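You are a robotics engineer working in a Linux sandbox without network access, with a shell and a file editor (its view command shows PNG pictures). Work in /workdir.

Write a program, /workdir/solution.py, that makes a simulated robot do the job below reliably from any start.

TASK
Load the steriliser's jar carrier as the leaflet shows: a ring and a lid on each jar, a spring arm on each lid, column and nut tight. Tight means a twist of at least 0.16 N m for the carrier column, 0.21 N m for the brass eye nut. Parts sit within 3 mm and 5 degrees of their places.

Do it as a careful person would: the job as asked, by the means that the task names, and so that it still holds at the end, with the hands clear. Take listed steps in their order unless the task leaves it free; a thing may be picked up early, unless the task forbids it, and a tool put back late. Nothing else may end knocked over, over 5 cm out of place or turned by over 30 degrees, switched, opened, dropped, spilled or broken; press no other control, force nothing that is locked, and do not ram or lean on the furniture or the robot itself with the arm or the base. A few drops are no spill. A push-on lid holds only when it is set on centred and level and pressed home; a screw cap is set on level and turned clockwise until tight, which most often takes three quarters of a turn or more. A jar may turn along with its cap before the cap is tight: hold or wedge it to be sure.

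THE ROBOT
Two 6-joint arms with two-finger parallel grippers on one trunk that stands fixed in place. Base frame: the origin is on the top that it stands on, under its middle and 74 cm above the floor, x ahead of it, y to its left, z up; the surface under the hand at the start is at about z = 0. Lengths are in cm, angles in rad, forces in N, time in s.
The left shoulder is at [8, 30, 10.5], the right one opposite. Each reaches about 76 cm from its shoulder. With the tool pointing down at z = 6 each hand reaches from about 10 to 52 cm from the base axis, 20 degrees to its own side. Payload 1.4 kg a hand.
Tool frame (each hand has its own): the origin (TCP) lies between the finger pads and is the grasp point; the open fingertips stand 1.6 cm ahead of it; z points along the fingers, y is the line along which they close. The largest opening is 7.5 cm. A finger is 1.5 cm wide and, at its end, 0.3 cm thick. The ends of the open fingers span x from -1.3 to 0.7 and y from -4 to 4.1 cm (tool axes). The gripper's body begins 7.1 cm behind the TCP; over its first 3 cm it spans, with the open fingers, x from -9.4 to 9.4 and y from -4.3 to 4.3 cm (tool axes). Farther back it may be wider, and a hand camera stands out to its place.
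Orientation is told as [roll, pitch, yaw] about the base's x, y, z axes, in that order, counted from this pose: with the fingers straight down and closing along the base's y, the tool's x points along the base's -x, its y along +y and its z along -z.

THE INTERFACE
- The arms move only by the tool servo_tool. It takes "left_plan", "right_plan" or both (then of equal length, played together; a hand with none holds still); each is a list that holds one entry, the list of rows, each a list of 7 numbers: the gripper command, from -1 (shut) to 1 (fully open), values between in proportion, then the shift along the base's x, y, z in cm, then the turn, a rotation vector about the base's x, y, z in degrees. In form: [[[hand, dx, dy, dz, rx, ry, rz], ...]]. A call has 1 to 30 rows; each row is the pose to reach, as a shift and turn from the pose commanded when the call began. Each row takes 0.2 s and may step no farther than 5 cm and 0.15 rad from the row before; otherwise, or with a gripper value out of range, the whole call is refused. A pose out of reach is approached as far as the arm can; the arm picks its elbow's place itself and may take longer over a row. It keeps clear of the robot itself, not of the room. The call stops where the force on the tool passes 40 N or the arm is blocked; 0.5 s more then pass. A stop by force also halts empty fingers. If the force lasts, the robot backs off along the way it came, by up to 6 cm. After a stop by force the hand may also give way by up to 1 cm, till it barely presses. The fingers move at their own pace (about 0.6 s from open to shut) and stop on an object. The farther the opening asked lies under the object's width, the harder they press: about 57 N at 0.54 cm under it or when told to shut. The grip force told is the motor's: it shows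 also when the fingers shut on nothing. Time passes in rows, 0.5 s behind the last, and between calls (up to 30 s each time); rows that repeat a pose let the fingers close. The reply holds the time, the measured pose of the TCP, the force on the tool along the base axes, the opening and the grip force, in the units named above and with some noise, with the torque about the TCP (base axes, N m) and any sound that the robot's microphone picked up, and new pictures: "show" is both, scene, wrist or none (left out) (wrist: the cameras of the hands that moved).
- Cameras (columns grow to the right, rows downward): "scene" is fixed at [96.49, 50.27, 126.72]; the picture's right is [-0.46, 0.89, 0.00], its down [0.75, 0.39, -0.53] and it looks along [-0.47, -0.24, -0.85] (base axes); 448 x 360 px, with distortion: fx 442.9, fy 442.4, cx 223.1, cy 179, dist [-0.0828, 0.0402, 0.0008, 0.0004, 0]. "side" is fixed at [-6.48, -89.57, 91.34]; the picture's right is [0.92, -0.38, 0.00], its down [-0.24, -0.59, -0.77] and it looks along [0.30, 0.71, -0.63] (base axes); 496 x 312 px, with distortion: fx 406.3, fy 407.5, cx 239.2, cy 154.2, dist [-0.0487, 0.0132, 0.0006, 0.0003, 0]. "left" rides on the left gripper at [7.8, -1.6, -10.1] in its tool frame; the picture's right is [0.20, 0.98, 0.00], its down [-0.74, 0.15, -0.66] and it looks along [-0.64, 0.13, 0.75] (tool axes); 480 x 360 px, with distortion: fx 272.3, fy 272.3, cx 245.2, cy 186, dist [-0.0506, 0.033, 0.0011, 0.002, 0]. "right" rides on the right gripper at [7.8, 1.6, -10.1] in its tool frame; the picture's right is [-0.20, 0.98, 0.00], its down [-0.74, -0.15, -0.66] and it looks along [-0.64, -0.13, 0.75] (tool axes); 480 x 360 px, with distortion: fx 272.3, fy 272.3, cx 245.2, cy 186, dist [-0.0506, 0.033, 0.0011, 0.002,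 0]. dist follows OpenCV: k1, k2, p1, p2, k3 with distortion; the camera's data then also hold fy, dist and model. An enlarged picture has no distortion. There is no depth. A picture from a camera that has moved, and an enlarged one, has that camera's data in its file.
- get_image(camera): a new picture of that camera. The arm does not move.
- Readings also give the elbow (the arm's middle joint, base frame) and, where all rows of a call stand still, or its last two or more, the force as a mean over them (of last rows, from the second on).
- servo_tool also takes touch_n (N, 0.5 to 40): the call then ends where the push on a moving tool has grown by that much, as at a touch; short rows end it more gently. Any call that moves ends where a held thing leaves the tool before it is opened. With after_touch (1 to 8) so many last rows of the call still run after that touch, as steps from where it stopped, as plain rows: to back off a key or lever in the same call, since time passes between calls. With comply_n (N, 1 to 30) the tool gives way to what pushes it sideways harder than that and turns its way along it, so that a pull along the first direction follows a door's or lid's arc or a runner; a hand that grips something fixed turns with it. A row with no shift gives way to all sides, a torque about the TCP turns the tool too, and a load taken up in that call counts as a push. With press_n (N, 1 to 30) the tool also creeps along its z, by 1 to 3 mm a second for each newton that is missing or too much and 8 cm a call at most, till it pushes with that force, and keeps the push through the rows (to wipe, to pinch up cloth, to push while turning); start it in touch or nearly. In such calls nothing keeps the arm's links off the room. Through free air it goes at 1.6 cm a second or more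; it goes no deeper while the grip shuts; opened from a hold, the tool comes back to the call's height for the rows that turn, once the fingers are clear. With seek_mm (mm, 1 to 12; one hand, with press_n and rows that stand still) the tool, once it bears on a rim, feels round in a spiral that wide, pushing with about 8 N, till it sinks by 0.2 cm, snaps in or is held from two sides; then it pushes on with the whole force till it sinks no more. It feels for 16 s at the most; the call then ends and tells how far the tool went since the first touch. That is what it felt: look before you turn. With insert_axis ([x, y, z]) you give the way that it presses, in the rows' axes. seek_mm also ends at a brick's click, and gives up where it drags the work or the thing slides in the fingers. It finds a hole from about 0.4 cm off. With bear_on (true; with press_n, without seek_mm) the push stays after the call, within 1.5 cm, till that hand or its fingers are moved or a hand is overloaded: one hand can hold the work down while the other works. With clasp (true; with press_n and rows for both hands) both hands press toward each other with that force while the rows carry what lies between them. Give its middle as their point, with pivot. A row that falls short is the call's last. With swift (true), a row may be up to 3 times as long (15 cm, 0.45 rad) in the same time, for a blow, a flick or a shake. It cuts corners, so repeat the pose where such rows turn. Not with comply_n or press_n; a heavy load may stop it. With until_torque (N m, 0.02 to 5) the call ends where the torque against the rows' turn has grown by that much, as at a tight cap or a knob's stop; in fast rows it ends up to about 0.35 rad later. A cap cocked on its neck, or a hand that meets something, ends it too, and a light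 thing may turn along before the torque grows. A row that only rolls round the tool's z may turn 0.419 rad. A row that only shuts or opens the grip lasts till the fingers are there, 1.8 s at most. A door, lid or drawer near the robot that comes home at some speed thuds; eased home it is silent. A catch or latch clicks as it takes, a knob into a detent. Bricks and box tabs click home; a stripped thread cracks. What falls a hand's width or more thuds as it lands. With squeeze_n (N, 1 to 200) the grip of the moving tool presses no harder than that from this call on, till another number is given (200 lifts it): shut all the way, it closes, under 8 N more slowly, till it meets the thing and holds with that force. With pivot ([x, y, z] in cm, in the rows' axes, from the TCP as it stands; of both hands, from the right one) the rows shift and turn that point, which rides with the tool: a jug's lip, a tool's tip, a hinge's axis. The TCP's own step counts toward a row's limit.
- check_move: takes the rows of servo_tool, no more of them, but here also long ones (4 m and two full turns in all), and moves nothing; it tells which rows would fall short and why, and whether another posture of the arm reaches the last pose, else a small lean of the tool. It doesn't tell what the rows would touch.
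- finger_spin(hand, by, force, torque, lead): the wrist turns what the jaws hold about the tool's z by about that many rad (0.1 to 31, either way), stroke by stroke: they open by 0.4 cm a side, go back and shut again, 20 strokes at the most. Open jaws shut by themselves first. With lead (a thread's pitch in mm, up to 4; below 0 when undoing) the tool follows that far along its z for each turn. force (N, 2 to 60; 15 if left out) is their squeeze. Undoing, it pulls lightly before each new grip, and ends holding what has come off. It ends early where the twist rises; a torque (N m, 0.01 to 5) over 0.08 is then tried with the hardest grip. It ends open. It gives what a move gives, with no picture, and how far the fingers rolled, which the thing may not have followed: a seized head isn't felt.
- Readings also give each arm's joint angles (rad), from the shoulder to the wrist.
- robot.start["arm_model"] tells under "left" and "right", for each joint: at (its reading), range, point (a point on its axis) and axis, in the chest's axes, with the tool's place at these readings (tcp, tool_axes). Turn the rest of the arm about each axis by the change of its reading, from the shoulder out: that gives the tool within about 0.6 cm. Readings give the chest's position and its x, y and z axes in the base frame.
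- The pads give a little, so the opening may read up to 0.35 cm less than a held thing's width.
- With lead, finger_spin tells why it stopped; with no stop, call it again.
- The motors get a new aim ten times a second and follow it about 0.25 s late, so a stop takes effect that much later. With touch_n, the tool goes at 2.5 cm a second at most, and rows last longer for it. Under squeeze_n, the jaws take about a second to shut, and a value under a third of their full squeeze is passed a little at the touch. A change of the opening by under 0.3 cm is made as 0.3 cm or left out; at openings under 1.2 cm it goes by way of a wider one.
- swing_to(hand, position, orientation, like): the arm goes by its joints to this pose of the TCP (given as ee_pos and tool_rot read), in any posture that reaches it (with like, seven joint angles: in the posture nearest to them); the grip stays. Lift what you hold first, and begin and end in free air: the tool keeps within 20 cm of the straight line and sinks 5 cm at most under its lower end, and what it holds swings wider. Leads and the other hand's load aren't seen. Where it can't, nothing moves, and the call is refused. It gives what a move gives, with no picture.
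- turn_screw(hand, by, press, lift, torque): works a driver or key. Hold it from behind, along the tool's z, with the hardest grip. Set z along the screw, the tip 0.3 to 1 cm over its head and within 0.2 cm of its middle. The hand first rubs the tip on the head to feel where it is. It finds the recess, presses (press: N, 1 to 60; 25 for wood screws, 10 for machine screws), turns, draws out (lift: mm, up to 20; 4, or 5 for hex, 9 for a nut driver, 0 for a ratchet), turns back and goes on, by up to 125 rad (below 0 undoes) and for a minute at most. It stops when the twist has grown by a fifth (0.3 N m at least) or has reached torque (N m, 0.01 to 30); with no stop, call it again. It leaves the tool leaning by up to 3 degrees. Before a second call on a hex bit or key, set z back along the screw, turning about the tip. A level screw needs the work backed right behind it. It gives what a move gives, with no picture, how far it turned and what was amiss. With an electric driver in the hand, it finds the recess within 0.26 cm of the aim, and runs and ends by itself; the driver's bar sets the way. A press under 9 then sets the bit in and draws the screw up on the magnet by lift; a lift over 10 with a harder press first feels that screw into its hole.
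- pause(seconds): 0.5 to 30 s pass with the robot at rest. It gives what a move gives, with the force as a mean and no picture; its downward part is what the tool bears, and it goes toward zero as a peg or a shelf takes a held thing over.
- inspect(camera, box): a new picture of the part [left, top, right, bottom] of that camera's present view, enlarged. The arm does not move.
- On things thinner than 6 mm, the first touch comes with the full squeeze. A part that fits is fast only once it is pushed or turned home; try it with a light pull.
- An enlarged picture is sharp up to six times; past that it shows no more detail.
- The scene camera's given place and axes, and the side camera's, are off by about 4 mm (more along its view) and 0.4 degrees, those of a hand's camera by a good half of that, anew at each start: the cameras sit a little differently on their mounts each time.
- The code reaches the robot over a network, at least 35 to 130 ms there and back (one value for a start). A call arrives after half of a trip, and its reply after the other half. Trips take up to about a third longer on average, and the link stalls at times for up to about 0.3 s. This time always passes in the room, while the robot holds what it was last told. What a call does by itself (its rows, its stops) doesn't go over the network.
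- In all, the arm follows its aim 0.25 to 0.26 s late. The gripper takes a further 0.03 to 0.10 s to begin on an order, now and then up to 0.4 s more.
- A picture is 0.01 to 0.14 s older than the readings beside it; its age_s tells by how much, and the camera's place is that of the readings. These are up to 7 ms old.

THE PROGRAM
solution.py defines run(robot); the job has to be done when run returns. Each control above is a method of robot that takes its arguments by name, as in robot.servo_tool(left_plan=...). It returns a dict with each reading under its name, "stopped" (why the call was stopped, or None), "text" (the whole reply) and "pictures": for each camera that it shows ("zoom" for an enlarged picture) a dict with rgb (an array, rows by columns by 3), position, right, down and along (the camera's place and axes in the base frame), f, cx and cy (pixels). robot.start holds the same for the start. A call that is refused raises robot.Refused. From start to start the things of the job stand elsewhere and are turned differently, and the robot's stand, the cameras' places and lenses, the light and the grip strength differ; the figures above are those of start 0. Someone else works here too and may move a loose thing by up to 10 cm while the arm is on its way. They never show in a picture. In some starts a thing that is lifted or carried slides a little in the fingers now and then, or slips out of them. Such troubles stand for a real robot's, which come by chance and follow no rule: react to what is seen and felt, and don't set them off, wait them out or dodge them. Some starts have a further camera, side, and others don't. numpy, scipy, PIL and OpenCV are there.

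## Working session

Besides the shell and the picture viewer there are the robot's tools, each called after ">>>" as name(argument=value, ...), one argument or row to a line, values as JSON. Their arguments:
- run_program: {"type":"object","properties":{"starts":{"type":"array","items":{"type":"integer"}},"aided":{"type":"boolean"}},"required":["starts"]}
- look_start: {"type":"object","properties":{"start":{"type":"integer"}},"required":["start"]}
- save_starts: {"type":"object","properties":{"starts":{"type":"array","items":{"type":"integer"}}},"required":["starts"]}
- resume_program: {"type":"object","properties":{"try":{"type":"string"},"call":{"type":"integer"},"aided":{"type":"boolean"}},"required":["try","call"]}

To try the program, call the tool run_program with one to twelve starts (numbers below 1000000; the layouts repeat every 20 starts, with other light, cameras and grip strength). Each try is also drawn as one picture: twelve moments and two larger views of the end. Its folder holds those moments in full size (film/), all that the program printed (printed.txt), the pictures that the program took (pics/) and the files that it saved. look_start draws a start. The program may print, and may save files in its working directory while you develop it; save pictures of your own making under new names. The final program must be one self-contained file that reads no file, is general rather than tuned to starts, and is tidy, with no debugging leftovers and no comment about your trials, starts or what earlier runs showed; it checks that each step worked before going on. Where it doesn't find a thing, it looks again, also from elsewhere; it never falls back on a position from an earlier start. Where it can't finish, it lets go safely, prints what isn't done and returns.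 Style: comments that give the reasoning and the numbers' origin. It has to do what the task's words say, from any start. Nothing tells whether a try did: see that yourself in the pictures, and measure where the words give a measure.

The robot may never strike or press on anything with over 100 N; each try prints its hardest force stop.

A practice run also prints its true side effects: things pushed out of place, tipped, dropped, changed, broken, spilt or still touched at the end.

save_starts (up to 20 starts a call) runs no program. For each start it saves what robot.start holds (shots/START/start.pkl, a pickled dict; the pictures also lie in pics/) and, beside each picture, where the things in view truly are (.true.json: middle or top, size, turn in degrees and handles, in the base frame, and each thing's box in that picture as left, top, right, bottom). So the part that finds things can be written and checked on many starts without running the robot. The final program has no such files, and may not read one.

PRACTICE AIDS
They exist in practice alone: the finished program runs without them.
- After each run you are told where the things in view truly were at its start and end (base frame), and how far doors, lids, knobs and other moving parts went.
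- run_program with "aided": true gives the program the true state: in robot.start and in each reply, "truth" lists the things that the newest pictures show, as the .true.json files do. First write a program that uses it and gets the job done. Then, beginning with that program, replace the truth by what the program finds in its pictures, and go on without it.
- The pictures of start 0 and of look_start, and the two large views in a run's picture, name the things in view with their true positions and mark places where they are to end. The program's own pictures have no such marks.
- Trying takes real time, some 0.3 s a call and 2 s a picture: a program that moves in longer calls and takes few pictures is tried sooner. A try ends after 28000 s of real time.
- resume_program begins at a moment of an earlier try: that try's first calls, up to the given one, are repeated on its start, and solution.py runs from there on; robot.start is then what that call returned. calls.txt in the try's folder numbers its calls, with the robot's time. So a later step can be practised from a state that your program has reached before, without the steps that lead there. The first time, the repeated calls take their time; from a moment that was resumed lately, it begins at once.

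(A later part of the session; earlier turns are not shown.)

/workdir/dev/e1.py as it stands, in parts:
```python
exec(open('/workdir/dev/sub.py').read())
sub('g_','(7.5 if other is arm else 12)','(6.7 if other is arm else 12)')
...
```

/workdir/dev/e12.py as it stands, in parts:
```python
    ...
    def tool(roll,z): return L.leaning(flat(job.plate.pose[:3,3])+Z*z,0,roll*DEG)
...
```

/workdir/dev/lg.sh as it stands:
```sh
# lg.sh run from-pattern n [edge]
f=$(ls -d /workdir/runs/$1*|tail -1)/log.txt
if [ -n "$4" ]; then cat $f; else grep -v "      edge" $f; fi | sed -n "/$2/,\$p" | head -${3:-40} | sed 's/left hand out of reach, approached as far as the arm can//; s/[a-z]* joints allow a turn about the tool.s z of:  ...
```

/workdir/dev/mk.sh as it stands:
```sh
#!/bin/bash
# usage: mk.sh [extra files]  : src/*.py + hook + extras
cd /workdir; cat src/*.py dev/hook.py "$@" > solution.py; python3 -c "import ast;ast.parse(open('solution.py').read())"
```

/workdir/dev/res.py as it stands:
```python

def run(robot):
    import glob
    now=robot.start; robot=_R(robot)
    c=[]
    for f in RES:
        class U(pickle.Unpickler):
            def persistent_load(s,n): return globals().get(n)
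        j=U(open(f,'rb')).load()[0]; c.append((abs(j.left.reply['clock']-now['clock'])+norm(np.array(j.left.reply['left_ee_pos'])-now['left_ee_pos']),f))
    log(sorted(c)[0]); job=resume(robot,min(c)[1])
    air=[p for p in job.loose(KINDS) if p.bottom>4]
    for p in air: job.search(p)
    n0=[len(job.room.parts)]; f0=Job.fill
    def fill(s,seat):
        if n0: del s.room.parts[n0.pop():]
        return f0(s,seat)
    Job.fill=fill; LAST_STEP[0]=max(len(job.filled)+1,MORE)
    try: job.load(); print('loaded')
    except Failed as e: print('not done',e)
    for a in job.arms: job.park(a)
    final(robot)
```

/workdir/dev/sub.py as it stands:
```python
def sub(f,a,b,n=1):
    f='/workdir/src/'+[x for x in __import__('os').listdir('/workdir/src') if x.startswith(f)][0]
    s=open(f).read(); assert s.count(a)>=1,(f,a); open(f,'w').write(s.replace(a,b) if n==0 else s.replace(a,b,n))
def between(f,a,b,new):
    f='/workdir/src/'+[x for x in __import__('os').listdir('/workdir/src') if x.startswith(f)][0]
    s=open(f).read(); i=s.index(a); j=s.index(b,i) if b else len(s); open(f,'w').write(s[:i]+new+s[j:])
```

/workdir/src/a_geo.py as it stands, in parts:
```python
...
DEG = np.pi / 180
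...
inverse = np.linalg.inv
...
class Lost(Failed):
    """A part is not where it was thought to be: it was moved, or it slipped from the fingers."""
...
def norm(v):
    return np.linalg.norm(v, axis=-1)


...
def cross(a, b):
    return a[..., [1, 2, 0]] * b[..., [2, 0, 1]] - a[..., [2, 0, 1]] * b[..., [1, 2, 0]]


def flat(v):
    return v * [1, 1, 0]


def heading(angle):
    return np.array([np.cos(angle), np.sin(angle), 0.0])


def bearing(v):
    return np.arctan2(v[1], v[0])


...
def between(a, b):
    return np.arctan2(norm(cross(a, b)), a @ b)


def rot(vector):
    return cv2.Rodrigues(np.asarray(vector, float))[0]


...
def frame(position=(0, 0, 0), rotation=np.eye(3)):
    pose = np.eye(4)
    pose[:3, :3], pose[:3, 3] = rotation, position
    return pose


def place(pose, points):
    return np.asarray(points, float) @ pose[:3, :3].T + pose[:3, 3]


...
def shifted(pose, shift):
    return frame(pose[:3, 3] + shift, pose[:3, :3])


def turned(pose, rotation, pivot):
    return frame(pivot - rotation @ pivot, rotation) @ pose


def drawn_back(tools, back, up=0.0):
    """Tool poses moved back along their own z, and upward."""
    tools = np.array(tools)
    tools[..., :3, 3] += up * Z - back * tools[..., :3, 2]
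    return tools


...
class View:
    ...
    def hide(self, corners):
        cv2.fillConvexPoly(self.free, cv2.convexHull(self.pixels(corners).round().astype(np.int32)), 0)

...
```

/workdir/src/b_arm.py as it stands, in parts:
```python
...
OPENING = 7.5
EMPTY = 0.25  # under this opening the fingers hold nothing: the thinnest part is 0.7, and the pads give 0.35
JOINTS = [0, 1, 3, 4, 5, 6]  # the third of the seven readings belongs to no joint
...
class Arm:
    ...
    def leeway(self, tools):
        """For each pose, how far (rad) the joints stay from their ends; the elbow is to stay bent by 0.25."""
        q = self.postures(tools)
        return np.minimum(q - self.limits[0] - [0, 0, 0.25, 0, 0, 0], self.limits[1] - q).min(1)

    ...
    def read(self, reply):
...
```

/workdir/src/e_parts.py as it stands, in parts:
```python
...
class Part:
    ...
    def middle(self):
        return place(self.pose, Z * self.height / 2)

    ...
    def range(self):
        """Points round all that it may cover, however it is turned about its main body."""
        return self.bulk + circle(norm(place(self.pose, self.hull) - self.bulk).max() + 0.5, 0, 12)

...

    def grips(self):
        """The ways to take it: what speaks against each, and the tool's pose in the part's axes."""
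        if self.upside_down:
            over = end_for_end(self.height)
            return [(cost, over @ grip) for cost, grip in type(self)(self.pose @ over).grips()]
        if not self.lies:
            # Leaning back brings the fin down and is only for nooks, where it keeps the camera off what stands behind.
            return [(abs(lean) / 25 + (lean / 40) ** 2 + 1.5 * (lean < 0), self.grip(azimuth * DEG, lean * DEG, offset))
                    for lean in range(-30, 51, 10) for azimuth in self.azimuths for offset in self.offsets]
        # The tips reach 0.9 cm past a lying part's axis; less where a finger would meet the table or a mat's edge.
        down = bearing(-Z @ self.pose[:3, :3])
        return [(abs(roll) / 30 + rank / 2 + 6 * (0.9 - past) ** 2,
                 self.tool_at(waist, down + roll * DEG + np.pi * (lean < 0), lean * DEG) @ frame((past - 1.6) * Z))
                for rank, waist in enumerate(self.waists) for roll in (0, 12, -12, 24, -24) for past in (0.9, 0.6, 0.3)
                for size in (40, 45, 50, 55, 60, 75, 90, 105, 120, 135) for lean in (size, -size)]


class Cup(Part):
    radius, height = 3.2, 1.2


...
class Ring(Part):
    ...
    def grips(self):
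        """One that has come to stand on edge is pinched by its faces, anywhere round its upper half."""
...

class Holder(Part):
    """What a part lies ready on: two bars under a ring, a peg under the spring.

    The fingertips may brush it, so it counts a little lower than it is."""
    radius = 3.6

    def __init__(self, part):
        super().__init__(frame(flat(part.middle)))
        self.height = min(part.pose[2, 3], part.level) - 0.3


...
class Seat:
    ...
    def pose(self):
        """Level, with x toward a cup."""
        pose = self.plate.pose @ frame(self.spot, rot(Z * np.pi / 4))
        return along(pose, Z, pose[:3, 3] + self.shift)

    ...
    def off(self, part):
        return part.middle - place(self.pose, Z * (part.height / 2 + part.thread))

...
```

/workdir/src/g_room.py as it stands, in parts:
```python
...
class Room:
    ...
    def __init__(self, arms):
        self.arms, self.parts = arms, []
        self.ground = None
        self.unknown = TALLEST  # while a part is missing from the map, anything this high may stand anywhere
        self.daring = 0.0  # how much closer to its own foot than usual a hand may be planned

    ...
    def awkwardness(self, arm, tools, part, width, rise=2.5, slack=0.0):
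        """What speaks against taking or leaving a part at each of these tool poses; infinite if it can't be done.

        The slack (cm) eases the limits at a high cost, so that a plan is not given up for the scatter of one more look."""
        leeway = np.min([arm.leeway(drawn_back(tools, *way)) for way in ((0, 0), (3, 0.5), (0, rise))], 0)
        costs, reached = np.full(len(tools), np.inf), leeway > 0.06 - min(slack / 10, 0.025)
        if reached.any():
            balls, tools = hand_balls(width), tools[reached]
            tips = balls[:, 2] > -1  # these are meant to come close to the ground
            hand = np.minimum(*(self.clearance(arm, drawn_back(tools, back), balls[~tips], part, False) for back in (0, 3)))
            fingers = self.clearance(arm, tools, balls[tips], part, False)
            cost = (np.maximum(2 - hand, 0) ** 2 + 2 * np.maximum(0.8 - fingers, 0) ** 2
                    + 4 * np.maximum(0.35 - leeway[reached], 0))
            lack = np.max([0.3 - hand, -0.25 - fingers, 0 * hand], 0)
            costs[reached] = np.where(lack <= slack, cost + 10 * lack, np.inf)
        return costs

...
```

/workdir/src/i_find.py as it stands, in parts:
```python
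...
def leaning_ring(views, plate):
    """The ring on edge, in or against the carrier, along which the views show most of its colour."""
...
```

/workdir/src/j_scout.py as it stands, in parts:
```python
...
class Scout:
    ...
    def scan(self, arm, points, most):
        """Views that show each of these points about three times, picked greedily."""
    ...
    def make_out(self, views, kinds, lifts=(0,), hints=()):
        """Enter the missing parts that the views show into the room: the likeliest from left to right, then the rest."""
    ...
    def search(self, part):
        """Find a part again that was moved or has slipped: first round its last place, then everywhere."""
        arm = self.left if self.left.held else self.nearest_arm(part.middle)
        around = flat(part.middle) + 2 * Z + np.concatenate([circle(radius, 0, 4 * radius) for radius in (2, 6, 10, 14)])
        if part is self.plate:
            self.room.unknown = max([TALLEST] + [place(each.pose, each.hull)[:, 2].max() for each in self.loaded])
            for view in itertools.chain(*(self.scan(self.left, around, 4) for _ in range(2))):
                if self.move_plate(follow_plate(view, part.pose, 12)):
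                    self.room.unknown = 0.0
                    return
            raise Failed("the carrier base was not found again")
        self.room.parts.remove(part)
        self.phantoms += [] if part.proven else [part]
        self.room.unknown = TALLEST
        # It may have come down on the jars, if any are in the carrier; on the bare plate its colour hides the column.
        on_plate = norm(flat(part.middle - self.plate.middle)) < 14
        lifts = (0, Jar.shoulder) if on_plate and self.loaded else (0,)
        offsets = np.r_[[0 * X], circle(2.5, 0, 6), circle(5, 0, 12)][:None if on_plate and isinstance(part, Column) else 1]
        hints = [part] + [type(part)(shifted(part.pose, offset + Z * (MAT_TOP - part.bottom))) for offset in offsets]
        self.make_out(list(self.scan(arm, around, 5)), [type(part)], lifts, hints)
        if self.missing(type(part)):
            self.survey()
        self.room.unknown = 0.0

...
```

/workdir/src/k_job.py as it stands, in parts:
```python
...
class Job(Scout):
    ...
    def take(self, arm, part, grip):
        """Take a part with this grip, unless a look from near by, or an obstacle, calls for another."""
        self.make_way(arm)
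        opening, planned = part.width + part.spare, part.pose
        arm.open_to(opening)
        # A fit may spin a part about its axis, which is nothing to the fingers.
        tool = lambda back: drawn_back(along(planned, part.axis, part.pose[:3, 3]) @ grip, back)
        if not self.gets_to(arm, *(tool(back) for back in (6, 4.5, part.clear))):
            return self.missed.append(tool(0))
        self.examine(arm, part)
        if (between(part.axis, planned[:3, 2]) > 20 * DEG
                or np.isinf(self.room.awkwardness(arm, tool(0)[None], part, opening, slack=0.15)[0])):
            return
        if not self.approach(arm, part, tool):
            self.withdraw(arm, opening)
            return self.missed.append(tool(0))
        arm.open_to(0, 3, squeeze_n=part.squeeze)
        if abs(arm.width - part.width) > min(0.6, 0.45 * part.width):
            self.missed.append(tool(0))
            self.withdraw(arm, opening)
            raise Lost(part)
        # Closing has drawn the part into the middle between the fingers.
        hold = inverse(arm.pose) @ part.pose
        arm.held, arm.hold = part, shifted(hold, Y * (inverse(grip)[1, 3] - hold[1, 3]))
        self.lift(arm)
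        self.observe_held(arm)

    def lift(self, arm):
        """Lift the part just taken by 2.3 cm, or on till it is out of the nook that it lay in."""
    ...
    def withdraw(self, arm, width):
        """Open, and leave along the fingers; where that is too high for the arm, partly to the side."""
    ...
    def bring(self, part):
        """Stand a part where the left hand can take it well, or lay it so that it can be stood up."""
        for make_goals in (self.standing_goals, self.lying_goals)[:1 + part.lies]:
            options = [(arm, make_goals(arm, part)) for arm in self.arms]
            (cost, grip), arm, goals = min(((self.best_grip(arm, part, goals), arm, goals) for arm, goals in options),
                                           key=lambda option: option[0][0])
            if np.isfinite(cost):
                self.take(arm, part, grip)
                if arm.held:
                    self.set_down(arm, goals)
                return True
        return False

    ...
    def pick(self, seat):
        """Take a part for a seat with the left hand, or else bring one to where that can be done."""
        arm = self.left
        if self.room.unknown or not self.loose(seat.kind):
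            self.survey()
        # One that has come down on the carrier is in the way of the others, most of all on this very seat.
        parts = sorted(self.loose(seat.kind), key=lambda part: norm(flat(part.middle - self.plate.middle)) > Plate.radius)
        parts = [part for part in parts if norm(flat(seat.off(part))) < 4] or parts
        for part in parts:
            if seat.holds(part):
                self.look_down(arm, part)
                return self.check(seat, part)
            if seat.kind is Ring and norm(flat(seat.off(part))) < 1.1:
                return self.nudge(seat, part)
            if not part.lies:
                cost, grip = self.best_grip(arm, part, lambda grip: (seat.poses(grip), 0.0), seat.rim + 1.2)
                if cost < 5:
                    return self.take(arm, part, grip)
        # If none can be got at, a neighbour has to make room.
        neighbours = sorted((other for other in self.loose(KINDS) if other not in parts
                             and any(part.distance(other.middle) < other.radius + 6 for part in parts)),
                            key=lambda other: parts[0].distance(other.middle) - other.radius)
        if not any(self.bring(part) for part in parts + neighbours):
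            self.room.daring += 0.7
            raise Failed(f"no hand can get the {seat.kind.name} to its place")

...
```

```bash
cd /workdir; python3 - <<'E'
exec(open('dev/sub.py').read())
between('e_','''    def grips(self):
        """One that has come''','\n\nclass Holder','''    def grips(self):
        """One that has come to stand on edge is pinched by its faces, anywhere round its upper half."""
        if not self.lies:
            return super().grips()
        down = bearing(-Z @ self.pose[:3, :3])
        return [((abs(lean) + abs(lean - around)) / 60 + abs(skew) / 12,
                 frame(Z * self.height / 2 - 2.45 * heading(down + around * DEG), rot(Z * (down + lean * DEG))
                       @ rot(Y * (90 + skew) * DEG) @ rot(Z * flip * DEG)) @ frame(-0.8 * Z))
                for around in range(-90, 91, 18) for lean in range(-60, 61, 15)
                for skew in (0, 15, -15, 30, -30) for flip in (90, -90)]

    def gripped(self, hold, grip):
        if not self.lies:
            return super().gripped(hold, grip)
        # The pads turn it flat between them.
        hold = turned(hold, rot(cross(hold[:3, 2], Y * np.sign(hold[1, 2]))), 0.8 * Z)
        return shifted(hold, -Y * place(hold, Z * self.height / 2)[1])
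''')
sub('e_','''

class Cup(Part)''','''
    def gripped(self, hold, grip):
        """Its pose in the tool's axes once the closing fingers have drawn it into their middle."""
        return shifted(hold, Y * (inverse(grip)[1, 3] - hold[1, 3]))


class Cup(Part)''')
between('k_',"        if abs(arm.width - part.width) > min(0.6","        self.lift(arm)",'''        if arm.width < EMPTY or abs(arm.width - part.width) > np.clip(0.45 * part.width, 0.3, 0.6):
            self.missed.append(tool(0))
            self.withdraw(arm, opening)
            raise Lost(part)
        arm.held, arm.hold = part, part.gripped(inverse(arm.pose) @ part.pose, grip)
''')
sub('b_',"EMPTY = 0.25  # under this opening the fingers hold nothing: the thinnest part is 0.7, and the pads give 0.35","EMPTY = 0.07  # under this opening the fingers hold nothing: a ring is 0.3 thick, and the pads give 0.2 on it")
sub('k_',"            if seat.kind is Ring and norm(flat(seat.off(part))) < 1.1:","            if seat.kind is Ring and not part.lies and norm(flat(seat.off(part))) < 1.1:")
sub('g_',"        leeway = np.min([arm.leeway(drawn_back(tools, *way))","        slack += min(self.daring / 2, 0.6)\n        leeway = np.min([arm.leeway(drawn_back(tools, *way))")
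sub('g_',"# how much closer to its own foot than usual a hand may be planned","# grows while no grip is found: a hand may then pass its own foot closer, and brush things")
sub('j_',"""        self.make_out(list(self.scan(arm, around, 5)), [type(part)], lifts, hints)
""","""        views = list(self.scan(arm, around, 5))
        if on_plate and isinstance(part, Ring):
            for view, other in itertools.product(views, (each for each in self.room.parts if isinstance(each, Ring))):
                view.hide(place(other.pose, other.hull))
            hints.append(leaning_ring(views, self.plate))
        self.make_out(views, [type(part)], lifts, hints)
""")
E
grep -n "def turned" -A6 src/a_geo.py; grep -n "def hide" -A14 src/a_geo.py; python3 dev/t25.py | grep -v "^-\|^[0-9]* *-[0-9]"
```

```text
94:def turned(pose, rotation, pivot):
95-    return frame(pivot - rotation @ pivot, rotation) @ pose
96-
97-
98-def drawn_back(tools, back, up=0.0):
99-    """Tool poses moved back along their own z, and upward."""
100-    tools = np.array(tools)
176:    def hide(self, corners):
177-        cv2.fillConvexPoly(self.free, cv2.convexHull(self.pixels(corners).round().astype(np.int32)), 0)
178-
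179-    def sees(self, pixels):
180-        return self.sample(self.free, pixels, cv2.INTER_NEAREST) > 0
181-
182-    def from_above(self, middle, half, step):
183-        """The level square round a point as seen from above: colours, what of it shows, points."""
184-        side = np.arange(-half, half + step / 2, step)
185-        points = np.stack(np.broadcast_arrays(middle[0] + side[None], middle[1] + side[:, None], middle[2]), -1)
186-        pixels = self.pixels(points)
187-        return self.sample(self.rgb, pixels), self.sees(pixels), points
051_start141 [-0.52  4.66  3.39] [ 0.89 -0.15  0.43] loaded 6
   left 1.3 0 42 0.1;   left 1.3 0.3 56 0.1;   left 1.3 0.6 88 0.1;   left 0.9 0 47 0.0;   left 0.9 0.3 63 0.0;   left 0.9 0.6 102 0.0;
     best 2.402991031863687
   right 1.3 0 0 inf;   right 1.3 0.3 0 inf;   right 1.3 0.6 0 inf;   right 0.9 0 0 inf;   right 0.9 0.3 0 inf;   right 0.9 0.6 0 inf;
     best inf
051_start142 [-2.24  1.71  3.57] [ 0.65 -0.76  0.02] loaded 8
   left 1.3 0 0 inf;   left 1.3 0.3 34 5.4;   left 1.3 0.6 90 5.4;   left 0.9 0 8 3.6;   left 0.9 0.3 48 3.6;   left 0.9 0.6 114 3.6;
     best inf
   right 1.3 0 0 inf;   right 1.3 0.3 11 6.2;   right 1.3 0.6 28 6.2;   right 0.9 0 3 4.0;   right 0.9 0.3 15 4.0;   right 0.9 0.6 31 4.0;
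     best inf
051_start148 [4.25 0.62 3.34] [-0.52 -0.79  0.32] loaded 6
   left 1.3 0 11 2.0;   left 1.3 0.3 25 2.0;   left 1.3 0.6 49 2.0;   left 0.9 0 18 1.6;   left 0.9 0.3 30 1.6;   left 0.9 0.6 56 1.6;
     best 3.8126694359081252
   right 1.3 0 0 inf;   right 1.3 0.3 0 inf;   right 1.3 0.6 0 inf;   right 0.9 0 0 inf;   right 0.9 0.3 0 inf;   right 0.9 0.6 0 inf;
     best inf
051_start151 [-2.6  -8.15  3.3 ] [ 0.41 -0.73  0.54] loaded 5
   left 1.3 0 9 0.4;   left 1.3 0.3 13 0.4;   left 1.3 0.6 26 0.4;   left 0.9 0 10 0.3;   left 0.9 0.3 14 0.3;   left 0.9 0.6 32 0.3;
     best 5.544036050716307
   right 1.3 0 4 1.1;   right 1.3 0.3 5 1.1;   right 1.3 0.6 11 1.1;   right 0.9 0 4 1.1;   right 0.9 0.3 5 1.1;   right 0.9 0.6 13 1.1;
     best 6.7782424723470385
[25.86  4.95  3.33] [ 0.44 -0.72  0.54] [28.12 13.2   1.03]
041_start93 [-1.85  3.09  4.58] [ 0.88 -0.47  0.09] loaded 8
   left 1.3 0 3 4.2;   left 1.3 0.3 27 4.1;   left 1.3 0.6 210 4.1;   left 0.9 0 10 3.3;   left 0.9 0.3 69 3.3;   left 0.9 0.6 244 3.3;
     best 7.562696335433985
   right 1.3 0 0 inf;   right 1.3 0.3 3 8.4;   right 1.3 0.6 37 8.3;   right 0.9 0 0 inf;   right 0.9 0.3 15 5.7;   right 0.9 0.6 39 5.7;
     best inf
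```

```bash
cd /workdir; grep -n "Ring.width" src/*; cat > dev/rs.py <<'E'
MORE=1
RES=['/workdir/runs/051_start%s/state_%04d.pkl'%x for x in ((141,473),(142,572),(148,518),(151,482),(149,0))][:4]
E
ls runs/051_start149/state*| tail -3; ls runs/051_start141 | grep -v "views\|state" ; bash dev/mk.sh dev/trace.py dev/rs.py dev/res.py
```

```text
runs/051_start149/state_0720.pkl
runs/051_start149/state_0765.pkl
runs/051_start149/state_0801.pkl
calls.txt
drop07.png
end.png
film
film.png
log.txt
pics
printed.txt
solution.py
```

>>> resume_program(
  try="051_start141",
  call=473,
  aided=true,
)

```text
start 141: the program ran to its end; ended at 1014 s after 46 calls; force stops 0; side effects: none; picture: runs/052_start141/film.png
truly, at the start (base frame, cm): round carrier base middle [31.7, 24.0, 1.0], turned -72.0 degrees; small cherry jar middle [26.8, 65.5, 4.3], turned -90.0 degrees; rubber jar ring middle [27.1, 4.6, 1.8], turned -90.0 degrees; glass jar lid middle [36.0, -5.0, 1.5], turned -90.0 degrees; small cherry jar middle [18.3, 51.8, 3.5], turned -35.0 degrees; rubber jar ring middle [27.0, -4.9, 1.8], turned -90.0 degrees; glass jar lid middle [37.4, -16.6, 1.5], turned 30.0 degrees; small cherry jar middle [34.2, 57.1, 4.3], turned -74.0 degrees; rubber jar ring middle [27.0, -14.4, 1.8], turned -90.0 degrees; glass jar lid middle [46.4, 3.6, 1.5], turned -71.0 degrees; small cherry jar middle [51.2, 53.1, 3.9], turned 109.0 degrees; rubber jar ring middle [36.1, 4.5, 1.8], turned -90.0 degrees; glass jar lid middle [45.0, -5.0, 1.5], turned -90.0 degrees; four-armed lid spring middle [40.4, 40.0, 1.4], turned -93.0 degrees; carrier column middle [19.7, 41.8, 1.4], turned 169.0 degrees; brass eye nut middle [45.0, -18.6, 2.2], turned 40.0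 degrees
truly, at the end (base frame, cm): round carrier base middle [31.9, 24.0, 1.0], turned -72.0 degrees; small cherry jar middle [28.9, 18.3, 4.3], turned -162.0 degrees; rubber jar ring middle [37.6, 21.0, 7.0], turned -51.0 degrees; glass jar lid middle [36.0, -4.9, 1.5], turned -90.0 degrees; small cherry jar middle [37.6, 21.1, 4.3], turned 119.0 degrees; rubber jar ring middle [34.8, 29.8, 7.0], turned 178.0 degrees; glass jar lid middle [37.5, -16.6, 1.5], turned 30.0 degrees; small cherry jar middle [34.8, 29.8, 4.3], turned -71.0 degrees; rubber jar ring middle [27.0, -14.4, 1.8], turned -90.0 degrees; glass jar lid middle [46.4, 3.6, 1.5], turned -71.0 degrees; small cherry jar middle [26.2, 26.9, 4.3], turned 19.0 degrees; rubber jar ring middle [30.0, 28.2, 3.4], turned 82.0 degrees; glass jar lid middle [45.0, -5.0, 1.5], turned -90.0 degrees; four-armed lid spring middle [40.4, 40.0, 1.4], turned -93.0 degrees; carrier column middle [31.9, 24.0, 6.1], turned -68.0 degrees; brass eye nut middle [45.2, -18.4, 2.2], turned 40.0 degrees
not done dev stop
```

```bash
cd /workdir; bash dev/lg.sh 052 "" 50
```

```text
sed: -e expression #1, char 0: no previous regular expression
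```

```bash
cd /workdir; bash dev/lg.sh 052 "SEARCH" 30; sed -i 's/MORE=1/MORE=9/' dev/rs.py; bash dev/mk.sh dev/trace.py dev/rs.py dev/res.py
```

```text
#473 v0 SEARCH ring [33.59 29.08 16.64]
#486 v6 confirm ring True .76 [30.82 28.3 3.52] moved .1 tilt 64.7 err [-.01 .14 .12] tt 115
#486 v6 FILL 7 ring t=960.6
#486 v6 take left ring [27.94 -5.09 1.69] lean 0 tool z [-0. -.01 -1.]
#489 v7 see ring True .85 moved [-.07 -.05 .15] .5deg tilt .4 err [-.28 -.16 .03] tt 0
#492 v8 see ring True .87 moved [.06 -0. -.01] .1deg tilt .4 err [-.22 -.17 .03] tt 0
#498 v8 shut w .55 gf 11.4 miss [.07 -.19 .63] F [.6 -1.5 4.9] [2.5 -1.8 3.7] dt 2.4
#500 v9 see ring held True .86 moved [-.06 -.08 -0.] 1.1deg tilt .9 err [-.36 -.23 .07] tt 1
#500 v9 took True w .55 [.03 -.02 .24]
#500 v9 put ring
#503 v10 plate True [.11 .04 -.07] -.0deg .60
#504 v11 under [-.07 -.01 -.04] .47 err [.08 .03 -.09] tt 0
#505 v12 see ring held True .78 moved [.08 -.05 .03] .6deg tilt 14.3 err [.09 -0. -.01] tt 15
#511 v12 lowered None [.04 -.02 .69] [1.2 -.3 -.3]
#515 v13 plate True [-0. .01 .03] -.0deg .67
#516 v14 see ring True .74 moved [.05 .13 .07] .6deg tilt .6 err [.12 .06 -.08] tt 0
#516 v14 check ring True off [.06 .12 .04] [-.53 -.35 -0.]
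```

>>> resume_program(
  try="051_start141",
  call=473,
  aided=true,
)

```text
start 141: the program ran to its end; ended at 1136 s after 124 calls; force stops 0; side effects: none; picture: runs/053_start141/film.png
truly, at the start (base frame, cm): round carrier base middle [31.7, 24.0, 1.0], turned -72.0 degrees; small cherry jar middle [26.8, 65.5, 4.3], turned -90.0 degrees; rubber jar ring middle [27.1, 4.6, 1.8], turned -90.0 degrees; glass jar lid middle [36.0, -5.0, 1.5], turned -90.0 degrees; small cherry jar middle [18.3, 51.8, 3.5], turned -35.0 degrees; rubber jar ring middle [27.0, -4.9, 1.8], turned -90.0 degrees; glass jar lid middle [37.4, -16.6, 1.5], turned 30.0 degrees; small cherry jar middle [34.2, 57.1, 4.3], turned -74.0 degrees; rubber jar ring middle [27.0, -14.4, 1.8], turned -90.0 degrees; glass jar lid middle [46.4, 3.6, 1.5], turned -71.0 degrees; small cherry jar middle [51.2, 53.1, 3.9], turned 109.0 degrees; rubber jar ring middle [36.1, 4.5, 1.8], turned -90.0 degrees; glass jar lid middle [45.0, -5.0, 1.5], turned -90.0 degrees; four-armed lid spring middle [40.4, 40.0, 1.4], turned -93.0 degrees; carrier column middle [19.7, 41.8, 1.4], turned 169.0 degrees; brass eye nut middle [45.0, -18.6, 2.2], turned 40.0 degrees
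truly, at the end (base frame, cm): round carrier base middle [31.9, 24.0, 1.0], turned -72.0 degrees; small cherry jar middle [29.0, 18.3, 4.3], turned -162.0 degrees; rubber jar ring middle [37.6, 21.0, 7.0], turned -51.0 degrees; glass jar lid middle [36.0, -5.0, 1.5], turned -90.0 degrees; small cherry jar middle [37.6, 21.1, 4.3], turned 119.0 degrees; rubber jar ring middle [34.9, 29.8, 7.0], turned 165.0 degrees; glass jar lid middle [37.4, -16.6, 1.5], turned 31.0 degrees; small cherry jar middle [34.8, 29.8, 4.3], turned -71.0 degrees; rubber jar ring middle [29.0, 18.3, 7.0], turned -91.0 degrees; glass jar lid middle [46.4, 3.6, 1.5], turned -71.0 degrees; small cherry jar middle [26.2, 26.9, 4.3], turned 19.0 degrees; rubber jar ring middle [26.3, 26.9, 7.0], turned 3.0 degrees; glass jar lid middle [45.0, -5.0, 1.5], turned -90.0 degrees; four-armed lid spring middle [40.4, 40.0, 1.4], turned -93.0 degrees; carrier column middle [31.9, 24.0, 6.1], turned -68.0 degrees; brass eye nut middle [45.2, -18.4, 2.2], turned 40.0 degrees
not done dev stop
```

```bash
cd /workdir; bash dev/lg.sh 053 "FILL 9" 60
```

```text
#545 v22 FILL 9 ring t=1051.2
#545 v22 take left ring [30.77 28.37 3.69] lean 90 tool z [.41 -.65 -.64]
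#548 v23 see ring True .61 moved [-.05 .12 -.02] .4deg tilt 64.9 err [-.11 .34 .27] tt 115
#550 v24 see ring True .62 moved [.03 -0. -0.] .2deg tilt 65.0 err [-.08 .34 .26] tt 115
#553 v24 shut w .28 gf 13.5 miss [.14 .09 -.03] F [-.9 -.4 -.6] [-.6 -.2 .5] dt 1.6
#555 v25 see ring held True .73 moved [.08 -.01 .03] .5deg tilt 65.1 err [-.01 .32 .29] tt 115
#555 v25 took True w .28 [.11 -.09 .01]
#555 v25 set down ring
#557 v26 see ring held True .63 moved [-0. -.03 -.03] .3deg tilt 41.9 err [-.23 .35 .33] tt 138
#564 v27 see ring True .73 moved [-.61 -.06 -.01] .7deg tilt .7 err [.01 .54 -.06] tt 180
#564 v27 take left ring [14.89 53.44 .14] lean 0 tool z [0. .01 -1.]
#568 v28 see ring True .75 moved [.17 -.13 .04] .6deg tilt .8 err [.18 .41 -.02] tt 180
#570 v29 see ring True .74 moved [.01 .08 -.01] .0deg tilt .8 err [.19 .49 -.03] tt 180
#576 v29 shut w .6 gf 30.4 miss [.02 -.04 .69] F [1.7 1.6 5.7] [1.1 2. 4.9] dt 2.0
#578 v30 see ring held True .75 moved [.13 -.03 -.02] .5deg tilt .3 err [.19 .45 .01] tt 179
#578 v30 took True w .6 [-.05 -.03 .25]
#578 v30 put ring
#581 v31 plate True [-.02 .06 -.03] -.2deg .45
#582 v32 under [.01 .04 -.02] .41 err [-.03 .06 -.02] tt 0
#583 v33 see ring held True .78 moved [.09 -.01 .01] .3deg tilt 14.7 err [.04 .01 -.07] tt 165
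#589 v33 lowered None [.08 -.08 .7] [.8 -.6 .3]
#593 v34 plate True [-.02 .07 0.] .1deg .66
#594 v35 see ring True .72 moved [.09 -.03 -.01] .0deg tilt .0 err [-.04 .02 -.08] tt 180
#594 v35 check ring True off [.12 -.09 -.01] [-.02 -.02 0.]
```

>>> resume_program(
  try="051_start142",
  call=572,
  aided=true,
)

```text
start 142: the program crashed; ended at 1124 s after 14 calls; force stops 0; side effects: none; picture: runs/054_start142/film.png
truly, at the start (base frame, cm): round carrier base middle [36.0, 18.6, 1.0], turned -170.0 degrees; small cherry jar middle [27.8, 58.0, 4.3], turned -85.0 degrees; rubber jar ring middle [26.8, -1.0, 1.8], turned -90.0 degrees; glass jar lid middle [35.8, -10.5, 1.5], turned -90.0 degrees; small cherry jar middle [25.9, 42.5, 4.3], turned 98.0 degrees; rubber jar ring middle [26.8, -10.5, 1.8], turned -90.0 degrees; glass jar lid middle [36.8, -26.3, 1.2], turned 70.0 degrees; small cherry jar middle [34.9, 59.7, 4.3], turned -85.0 degrees; rubber jar ring middle [26.8, -20.0, 1.8], turned -90.0 degrees; glass jar lid middle [44.8, -1.0, 1.5], turned -90.0 degrees; small cherry jar middle [50.0, 62.5, 4.0], turned 126.0 degrees; rubber jar ring middle [35.8, -1.0, 1.8], turned -90.0 degrees; glass jar lid middle [44.8, -10.5, 1.5], turned -90.0 degrees; four-armed lid spring middle [42.5, 40.3, 1.5], turned 88.0 degrees; carrier column middle [24.4, 38.0, 2.3], turned 86.0 degrees; brass eye nut middle [61.3, -7.9, 1.4], turned -106.0 degrees
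truly, at the end (base frame, cm): round carrier base middle [36.2, 18.6, 1.0], turned -170.0 degrees; small cherry jar middle [39.9, 23.7, 4.3], turned -154.0 degrees; rubber jar ring middle [41.4, 14.7, 7.0], turned -90.0 degrees; glass jar lid middle [35.9, -10.5, 1.5], turned -90.0 degrees; small cherry jar middle [41.4, 14.8, 4.3], turned 47.0 degrees; rubber jar ring middle [32.5, 13.2, 7.0], turned -46.0 degrees; glass jar lid middle [36.8, -26.4, 1.2], turned 70.0 degrees; small cherry jar middle [32.5, 13.3, 4.3], turned 167.0 degrees; rubber jar ring middle [33.7, 19.7, 3.6], turned 51.0 degrees; glass jar lid middle [44.9, -1.0, 1.5], turned -90.0 degrees; small cherry jar middle [31.0, 22.2, 4.3], turned 10.0 degrees; rubber jar ring middle [40.0, 23.7, 7.0], turned 150.0 degrees; glass jar lid middle [44.9, -10.5, 1.5], turned -90.0 degrees; four-armed lid spring middle [42.5, 40.3, 1.5], turned 88.0 degrees; carrier column middle [36.2, 18.6, 6.1], turned 69.0 degrees; brass eye nut middle [61.3, -7.9, 1.4], turned -106.0 degrees
Traceback (most recent call last):
  File "solution.py", line 2427, in run
    try: job.load(); print('loaded')
         ~~~~~~~~^^
  File "solution.py", line 2235, in load
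    tops = [self.fill(Seat(plate, kind, flat(cup) + Z * height, PLATE_TOP + Jar.height - height, top))
            ~~~~~~~~~^^^^^^^^^^^^^^^^^^^^^^^^^^^^^^^^^^^^^^^^^^^^^^^^^^^^^^^^^^^^^^^^^^^^^^^^^^^^^^^^^
  File "solution.py", line 2425, in fill
    return f0(s,seat)
  File "solution.py", line 2390, in fill
    save(s); log('FILL',s.step,seat.kind.name,'t=%s'%s.left.reply.get('clock')); r=_fill(s,seat); s.filled.append(r); return r
                                                                                   ~~~~~^^^^^^^^
  File "solution.py", line 2211, in fill
    (self.put if isinstance(self.left.held, seat.kind) else self.pick)(seat)
    ~~~~~~~~~~~~~~~~~~~~~~~~~~~~~~~~~~~~~~~~~~~~~~~~~~~~~~~~~~~~~~~~~~^^^^^^
  File "solution.py", line 2188, in pick
    if not any(self.bring(part) for part in parts + neighbours):
           ~~~^^^^^^^^^^^^^^^^^^^^^^^^^^^^^^^^^^^^^^^^^^^^^^^^^
  File "solution.py", line 2188, in <genexpr>
    if not any(self.bring(part) for part in parts + neighbours):
               ~~~~~~~~~~^^^^^^
  File "solution.py", line 1970, in bring
    options = [(arm, make_goals(arm, part)) for arm in self.arms]
                     ~~~~~~~~~~^^^^^^^^^^^
  File "solution.py", line 1857, in lying_goals
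    then = np.min([self.room.awkwardness(each, poses @ grip, part, part.width + part.spare)
ValueError: zero-size array to reduction operation minimum which has no identity
```

>>> resume_program(
  try="051_start151",
  call=482,
  aided=true,
)

```text
start 151: the program ran to its end; ended at 1227 s after 157 calls; force stops 0; side effects: none; picture: runs/055_start151/film.png
truly, at the start (base frame, cm): round carrier base middle [27.2, 13.9, 1.0], turned -177.0 degrees; small cherry jar middle [23.8, 48.8, 4.3], turned -122.0 degrees; rubber jar ring middle [26.8, -6.0, 1.8], turned -90.0 degrees; glass jar lid middle [35.8, -15.5, 1.5], turned -90.0 degrees; small cherry jar middle [17.6, 32.1, 3.5], turned -98.0 degrees; rubber jar ring middle [26.8, -15.5, 1.8], turned -90.0 degrees; glass jar lid middle [41.6, -26.1, 1.5], turned -137.0 degrees; small cherry jar middle [39.4, 56.3, 4.3], turned 159.0 degrees; rubber jar ring middle [26.8, -25.0, 1.8], turned -90.0 degrees; glass jar lid middle [44.8, -6.0, 1.5], turned -90.0 degrees; small cherry jar middle [48.3, 56.3, 4.3], turned 46.0 degrees; rubber jar ring middle [35.8, -6.0, 1.8], turned -90.0 degrees; glass jar lid middle [47.3, -14.2, 1.5], turned 28.0 degrees; four-armed lid spring middle [41.0, 35.5, 2.1], turned -96.0 degrees; carrier column middle [26.5, 32.2, 2.2], turned 110.0 degrees; brass eye nut middle [50.5, -27.9, 1.4], turned -4.0 degrees
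truly, at the end (base frame, cm): round carrier base middle [27.4, 13.7, 1.0], turned -178.0 degrees; small cherry jar middle [31.7, 18.3, 4.3], turned -152.0 degrees; rubber jar ring middle [22.9, 18.0, 7.0], turned -34.0 degrees; glass jar lid middle [35.9, -15.5, 1.5], turned -90.0 degrees; small cherry jar middle [32.1, 9.3, 4.3], turned -47.0 degrees; rubber jar ring middle [31.8, 18.3, 7.0], turned 37.0 degrees; glass jar lid middle [41.7, -26.1, 1.5], turned -137.0 degrees; small cherry jar middle [23.1, 9.1, 4.3], turned 27.0 degrees; rubber jar ring middle [23.1, 9.1, 7.0], turned -56.0 degrees; glass jar lid middle [44.9, -6.0, 1.5], turned -90.0 degrees; small cherry jar middle [22.8, 18.0, 4.3], turned -58.0 degrees; rubber jar ring middle [32.2, 9.3, 7.0], turned 74.0 degrees; glass jar lid middle [47.4, -14.2, 1.5], turned 28.0 degrees; four-armed lid spring middle [41.0, 35.5, 2.1], turned -96.0 degrees; carrier column middle [27.4, 13.7, 6.1], turned -120.0 degrees; brass eye nut middle [50.7, -27.9, 1.4], turned -4.0 degrees
the ring is not where it was
not done dev stop
```

```bash
cd /workdir; bash dev/lg.sh 054 "SEARCH" 50; echo; bash dev/lg.sh 055 "FILL 9" 40
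```

```text
#572 v0 SEARCH ring [31.7 21.27 16.02]
#586 v6 confirm ring True .70 [33.41 19.74 3.55] moved .1 tilt 90.2 err [-.03 -0. -.05] tt 90
#586 v6 FILL 9 ring t=1124.1

#584 v30 FILL 9 ring t=1122.4
#584 v30 take left ring [26.23 5.06 3.12] lean 60 tool z [.35 .26 -.9]
#587 v31 see ring True .74 moved [-.13 -.01 .05] 1.2deg tilt 56.9 err [.1 -.07 -.03] tt 57
#589 v32 see ring True .71 moved [.01 -.06 .01] .1deg tilt 56.8 err [.11 -.12 -.03] tt 57
#592 v32 shut w .65 gf 31.3 miss [.1 -.08 .01] F [-.1 1.2 .6] [-.5 -.6 1.1] dt 1.6
#595 v32 !! take Lost the ring is not where it was
#595 v32 SEARCH ring [26.11 4.99 3.17]
#609 v38 confirm ring True .79 [24.77 1.31 .96] moved .2 tilt .3 err [.08 -.11 -.04] tt 180
#609 v38 take left ring [24.77 1.31 .96] lean 0 tool z [0. -0. -1.]
#612 v39 see ring True .78 moved [-.02 -.11 .03] .0deg tilt .3 err [.06 -.22 -.01] tt 180
#614 v40 see ring True .76 moved [-.01 0. -.02] .1deg tilt .4 err [.06 -.21 -.03] tt 180
#617 v40 shut w .65 gf 8.5 miss [.01 -.09 .12] F [-.7 .8 .4] [-.5 2. -.6] dt 2.1
#619 v41 see ring held True .75 moved [.04 -.19 .07] 2.5deg tilt 2.1 err [.05 -.18 .09] tt 177
#619 v41 took True w .65 [-.1 -.01 .04]
#619 v41 put ring
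#623 v42 plate True [.01 .02 .08] .0deg .72
#624 v43 under [.02 .01 0.] .43 err [.02 .02 .05] tt 0
#625 v44 see ring held True .76 moved [.03 -.11 -.02] .6deg tilt 13.6 err [.04 .01 .03] tt 166
#631 v44 lowered None [.1 -.04 .73] [-.1 .3 -1.]
#635 v45 plate True [-.07 -.03 -.03] -.0deg .69
#636 v46 see ring True .76 moved [.1 -.07 -.04] .0deg tilt .0 err [.02 -.05 -.04] tt 180
#636 v46 check ring True off [.17 -.05 -.01] [.04 -.02 -0.]
```

```bash
cd /workdir; python3 - <<'E'
exec(open('dev/sub.py').read())
sub('k_',"[:1 + part.lies]:","[:1 + bool(part.lies and part.waists)]:")
sub('k_',"abs(arm.width - part.width) > np.clip(0.45 * part.width, 0.3, 0.6):","abs(arm.width - part.width) > (0.3 if isinstance(part, Ring) and not part.lies else 0.6):")
E
bash dev/mk.sh dev/trace.py dev/rs.py dev/res.py
```

```text
(no output)
```

>>> resume_program(
  try="051_start142",
  call=572,
  aided=true,
)

```text
start 142: the program ran to its end; ended at 1229 s after 70 calls; force stops 0; side effects: none; picture: runs/056_start142/film.png
truly, at the start (base frame, cm): round carrier base middle [36.0, 18.6, 1.0], turned -170.0 degrees; small cherry jar middle [27.8, 58.0, 4.3], turned -85.0 degrees; rubber jar ring middle [26.8, -1.0, 1.8], turned -90.0 degrees; glass jar lid middle [35.8, -10.5, 1.5], turned -90.0 degrees; small cherry jar middle [25.9, 42.5, 4.3], turned 98.0 degrees; rubber jar ring middle [26.8, -10.5, 1.8], turned -90.0 degrees; glass jar lid middle [36.8, -26.3, 1.2], turned 70.0 degrees; small cherry jar middle [34.9, 59.7, 4.3], turned -85.0 degrees; rubber jar ring middle [26.8, -20.0, 1.8], turned -90.0 degrees; glass jar lid middle [44.8, -1.0, 1.5], turned -90.0 degrees; small cherry jar middle [50.0, 62.5, 4.0], turned 126.0 degrees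; rubber jar ring middle [35.8, -1.0, 1.8], turned -90.0 degrees; glass jar lid middle [44.8, -10.5, 1.5], turned -90.0 degrees; four-armed lid spring middle [42.5, 40.3, 1.5], turned 88.0 degrees; carrier column middle [24.4, 38.0, 2.3], turned 86.0 degrees; brass eye nut middle [61.3, -7.9, 1.4], turned -106.0 degrees
truly, at the end (base frame, cm): round carrier base middle [36.2, 18.6, 1.0], turned -170.0 degrees; small cherry jar middle [39.9, 23.7, 4.3], turned -154.0 degrees; rubber jar ring middle [41.4, 14.7, 7.0], turned -90.0 degrees; glass jar lid middle [35.9, -10.5, 1.5], turned -90.0 degrees; small cherry jar middle [41.4, 14.8, 4.3], turned 47.0 degrees; rubber jar ring middle [32.5, 13.2, 7.0], turned -46.0 degrees; glass jar lid middle [36.8, -26.4, 1.2], turned 70.0 degrees; small cherry jar middle [32.5, 13.3, 4.3], turned 167.0 degrees; rubber jar ring middle [31.0, 22.2, 7.0], turned -102.0 degrees; glass jar lid middle [44.9, -1.0, 1.5], turned -90.0 degrees; small cherry jar middle [31.0, 22.2, 4.3], turned 12.0 degrees; rubber jar ring middle [40.0, 23.7, 7.0], turned 150.0 degrees; glass jar lid middle [44.9, -10.5, 1.5], turned -90.0 degrees; four-armed lid spring middle [42.5, 40.3, 1.5], turned 88.0 degrees; carrier column middle [36.2, 18.6, 6.1], turned 69.0 degrees; brass eye nut middle [61.3, -7.9, 1.4], turned -106.0 degrees
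no hand can get the ring to its place
not done dev stop
```

>>> resume_program(
  try="051_start148",
  call=518,
  aided=true,
)

```text
start 148: the program ran to its end; ended at 1257 s after 126 calls; force stops 0; side effects: none; picture: runs/057_start148/film.png
truly, at the start (base frame, cm): round carrier base middle [29.8, 23.0, 1.0], turned 8.0 degrees; small cherry jar middle [14.9, 69.0, 3.5], turned 68.0 degrees; rubber jar ring middle [26.8, 4.0, 1.8], turned -90.0 degrees; glass jar lid middle [35.3, -3.5, 1.5], turned 11.0 degrees; small cherry jar middle [23.8, 42.3, 4.3], turned -116.0 degrees; rubber jar ring middle [26.8, -5.5, 1.8], turned -90.0 degrees; glass jar lid middle [40.8, -18.7, 1.5], turned -172.0 degrees; small cherry jar middle [35.8, 65.5, 4.3], turned -90.0 degrees; rubber jar ring middle [26.8, -15.0, 1.8], turned -90.0 degrees; glass jar lid middle [47.4, 6.3, 1.5], turned -2.0 degrees; small cherry jar middle [47.3, 67.9, 4.3], turned 167.0 degrees; rubber jar ring middle [35.8, 4.0, 1.8], turned -90.0 degrees; glass jar lid middle [44.8, -5.5, 1.5], turned -90.0 degrees; four-armed lid spring middle [40.8, 46.1, 1.5], turned 70.0 degrees; carrier column middle [18.5, 53.8, 1.4], turned -135.0 degrees; brass eye nut middle [42.6, -11.9, 2.2], turned 155.0 degrees
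truly, at the end (base frame, cm): round carrier base middle [29.9, 23.0, 1.0], turned 8.0 degrees; small cherry jar middle [33.8, 28.2, 4.3], turned -106.0 degrees; rubber jar ring middle [35.1, 19.1, 7.0], turned -77.0 degrees; glass jar lid middle [35.3, -3.5, 1.5], turned 11.0 degrees; small cherry jar middle [35.0, 19.1, 4.3], turned 25.0 degrees; rubber jar ring middle [33.7, 28.2, 7.0], turned -161.0 degrees; glass jar lid middle [40.8, -18.7, 1.5], turned -172.0 degrees; small cherry jar middle [24.8, 26.8, 4.3], turned -75.0 degrees; rubber jar ring middle [26.1, 17.9, 7.0], turned 94.0 degrees; glass jar lid middle [47.4, 6.3, 1.5], turned -2.0 degrees; small cherry jar middle [26.1, 17.8, 4.3], turned 122.0 degrees; rubber jar ring middle [24.8, 26.8, 7.0], turned -147.0 degrees; glass jar lid middle [44.8, -5.5, 1.5], turned -90.0 degrees; four-armed lid spring middle [40.8, 46.1, 1.5], turned 70.0 degrees; carrier column middle [29.9, 23.0, 6.1], turned -127.0 degrees; brass eye nut middle [42.4, -11.8, 2.2], turned 155.0 degrees
not done dev stop
```

```bash
cd /workdir; bash dev/lg.sh 056 "SEARCH" 40; echo; bash dev/lg.sh 057 "FILL 9" 30
```

```text
#572 v0 SEARCH ring [31.7 21.27 16.02]
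#586 v6 confirm ring True .70 [33.42 19.72 3.52] moved .1 tilt 90.1 err [-.02 -.02 -.08] tt 90
#586 v6 FILL 9 ring t=1124.2
#586 v6 take left ring [33.42 19.72 3.52] lean 90 tool z [.45 .55 -.71]
#590 v7 see ring True .58 moved [-.29 .27 -.34] 5.8deg tilt 90.9 err [-.31 .24 -.42] tt 90
#592 v8 see ring False .11 moved [0. 0. 0.] .0deg tilt 90.9 err [-.31 .24 -.42] tt 90
#598 v8 shut w .26 gf 13.4 miss [.25 -.3 .2] F [.4 -.8 1.3] [1.4 -.9 -.1] dt 1.7
#600 v9 see ring held True .69 moved [-.02 .03 .05] .1deg tilt 90.7 err [-0. .33 -.29] tt 91
#600 v9 took True w .26 [-.04 .04 .07]
#600 v9 set down ring
#603 v10 see ring held True .64 moved [.02 .04 .04] .0deg tilt 41.9 err [.05 .14 -.18] tt 42
#610 v11 see ring True .74 moved [-1.41 .24 .09] .7deg tilt .7 err [-.2 .17 .04] tt 0
#610 v11 take left ring [12.59 55.24 .24] lean 0 tool z [0. .01 -1.]
#613 v12 see ring True .75 moved [-.07 .05 -.01] 1.0deg tilt 1.1 err [-.27 .22 .03] tt 0
#615 v13 see ring True .74 moved [.02 -.03 -.01] .0deg tilt 1.1 err [-.25 .19 .02] tt 0
#621 v13 shut w .66 gf 40.9 miss [.07 .04 .73] F [-.6 -1.4 4.] [-1.5 -1.1 2.3] dt 2.0
#623 v14 see ring held True .74 moved [-.07 .08 -.01] .2deg tilt 1.2 err [-.39 .11 .02] tt 0
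#623 v14 took True w .66 [-.02 -.03 .26]
#623 v14 put ring
#626 v15 plate True [.01 .12 -.01] -.1deg .74
#627 v16 under [.02 -.02 -.02] .46 err [-.07 -.16 -.01] tt 0
#628 v17 see ring held True .55 moved [.03 .05 .02] .6deg tilt 14.6 err [-.08 -.08 0.] tt 15
#634 v17 lowered None [-.01 -0. .7] [-1.1 0. -1.2]
#638 v18 plate True [.05 .14 -.01] .2deg .74
#639 v19 see ring True .68 moved [.04 .07 .06] .1deg tilt .1 err [-.03 .01 0.] tt 0
#639 v19 check ring True off [-.01 -.05 .06] [.08 -0. -0.]

#588 v22 FILL 9 ring t=1161.2
#588 v22 take left ring [32.83 23.37 3.4] lean 90 tool z [-.14 -.29 -.95]
#591 v23 see ring True .31 moved [-.07 .07 -.01] .5deg tilt 71.4 err [-.08 -.02 -.01] tt 71
#595 v24 see ring True .47 moved [-.1 -.17 0.] 4.0deg tilt 75.0 err [-.17 -.19 -0.] tt 71
#598 v24 shut w .26 gf 14.3 miss [-.11 -0. .07] F [.9 .7 -.4] [2.9 -.6 -.2] dt 2.3
#600 v25 see ring held True .68 moved [.04 .08 -0.] .1deg tilt 74.9 err [-.05 -.03 -.07] tt 75
#600 v25 took True w .26 [-.1 .08 .03]
#600 v25 set down ring
#602 v26 see ring held True .51 moved [.91 .18 -.18] 6.1deg tilt 48.6 err [.86 .24 -.28] tt 43
#604 v27 see ring held True .52 moved [-0. 0. 0.] .1deg tilt 42.2 err [.8 .31 -.22] tt 36
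#611 v28 see ring True .66 moved [-1.52 .44 -.02] .8deg tilt .8 err [.06 .17 -.07] tt 0
#611 v28 take left ring [42.48 31.44 .13] lean 0 tool z [.01 0. -1.]
#615 v29 see ring True .69 moved [-.04 -.03 -.01] 1.2deg tilt .4 err [.02 .14 -.08] tt 0
#617 v30 see ring True .70 moved [.08 .01 -.03] .2deg tilt .5 err [.1 .15 -.11] tt 0
#623 v30 shut w .7 gf 10.0 miss [.03 -.16 .49] F [-2.7 -.1 1.9] [-1.2 -.1 .7] dt 2.0
#625 v31 see ring held True .70 moved [.07 -.07 .06] 1.4deg tilt 2.4 err [.02 -.07 -.11] tt 2
#625 v31 took True w .7 [0. .07 .15]
#625 v31 put ring
#628 v32 plate True [-.01 .03 -.01] .1deg .45
#629 v33 under [.02 .01 -.01] .42 err [.04 .08 -.01] tt 0
#630 v34 see ring held True .74 moved [.02 .04 .03] .3deg tilt 13.8 err [-.05 -.01 -.02] tt 15
#636 v34 lowered None [.01 -.07 .72] [1.8 .3 .6]
#640 v35 plate True [.01 -.05 -.02] -.2deg .61
#641 v36 see ring True .77 moved [.03 -.1 -.08] 1.2deg tilt 1.2 err [-.02 -.02 -.14] tt 0
#641 v36 check ring True off [.02 -.07 -.05] [-1.21 -.23 -0.]
```

```bash
cd /workdir; cp -r src bak/src10; bash dev/mk.sh dev/trace.py
```

```text
(no output)
```

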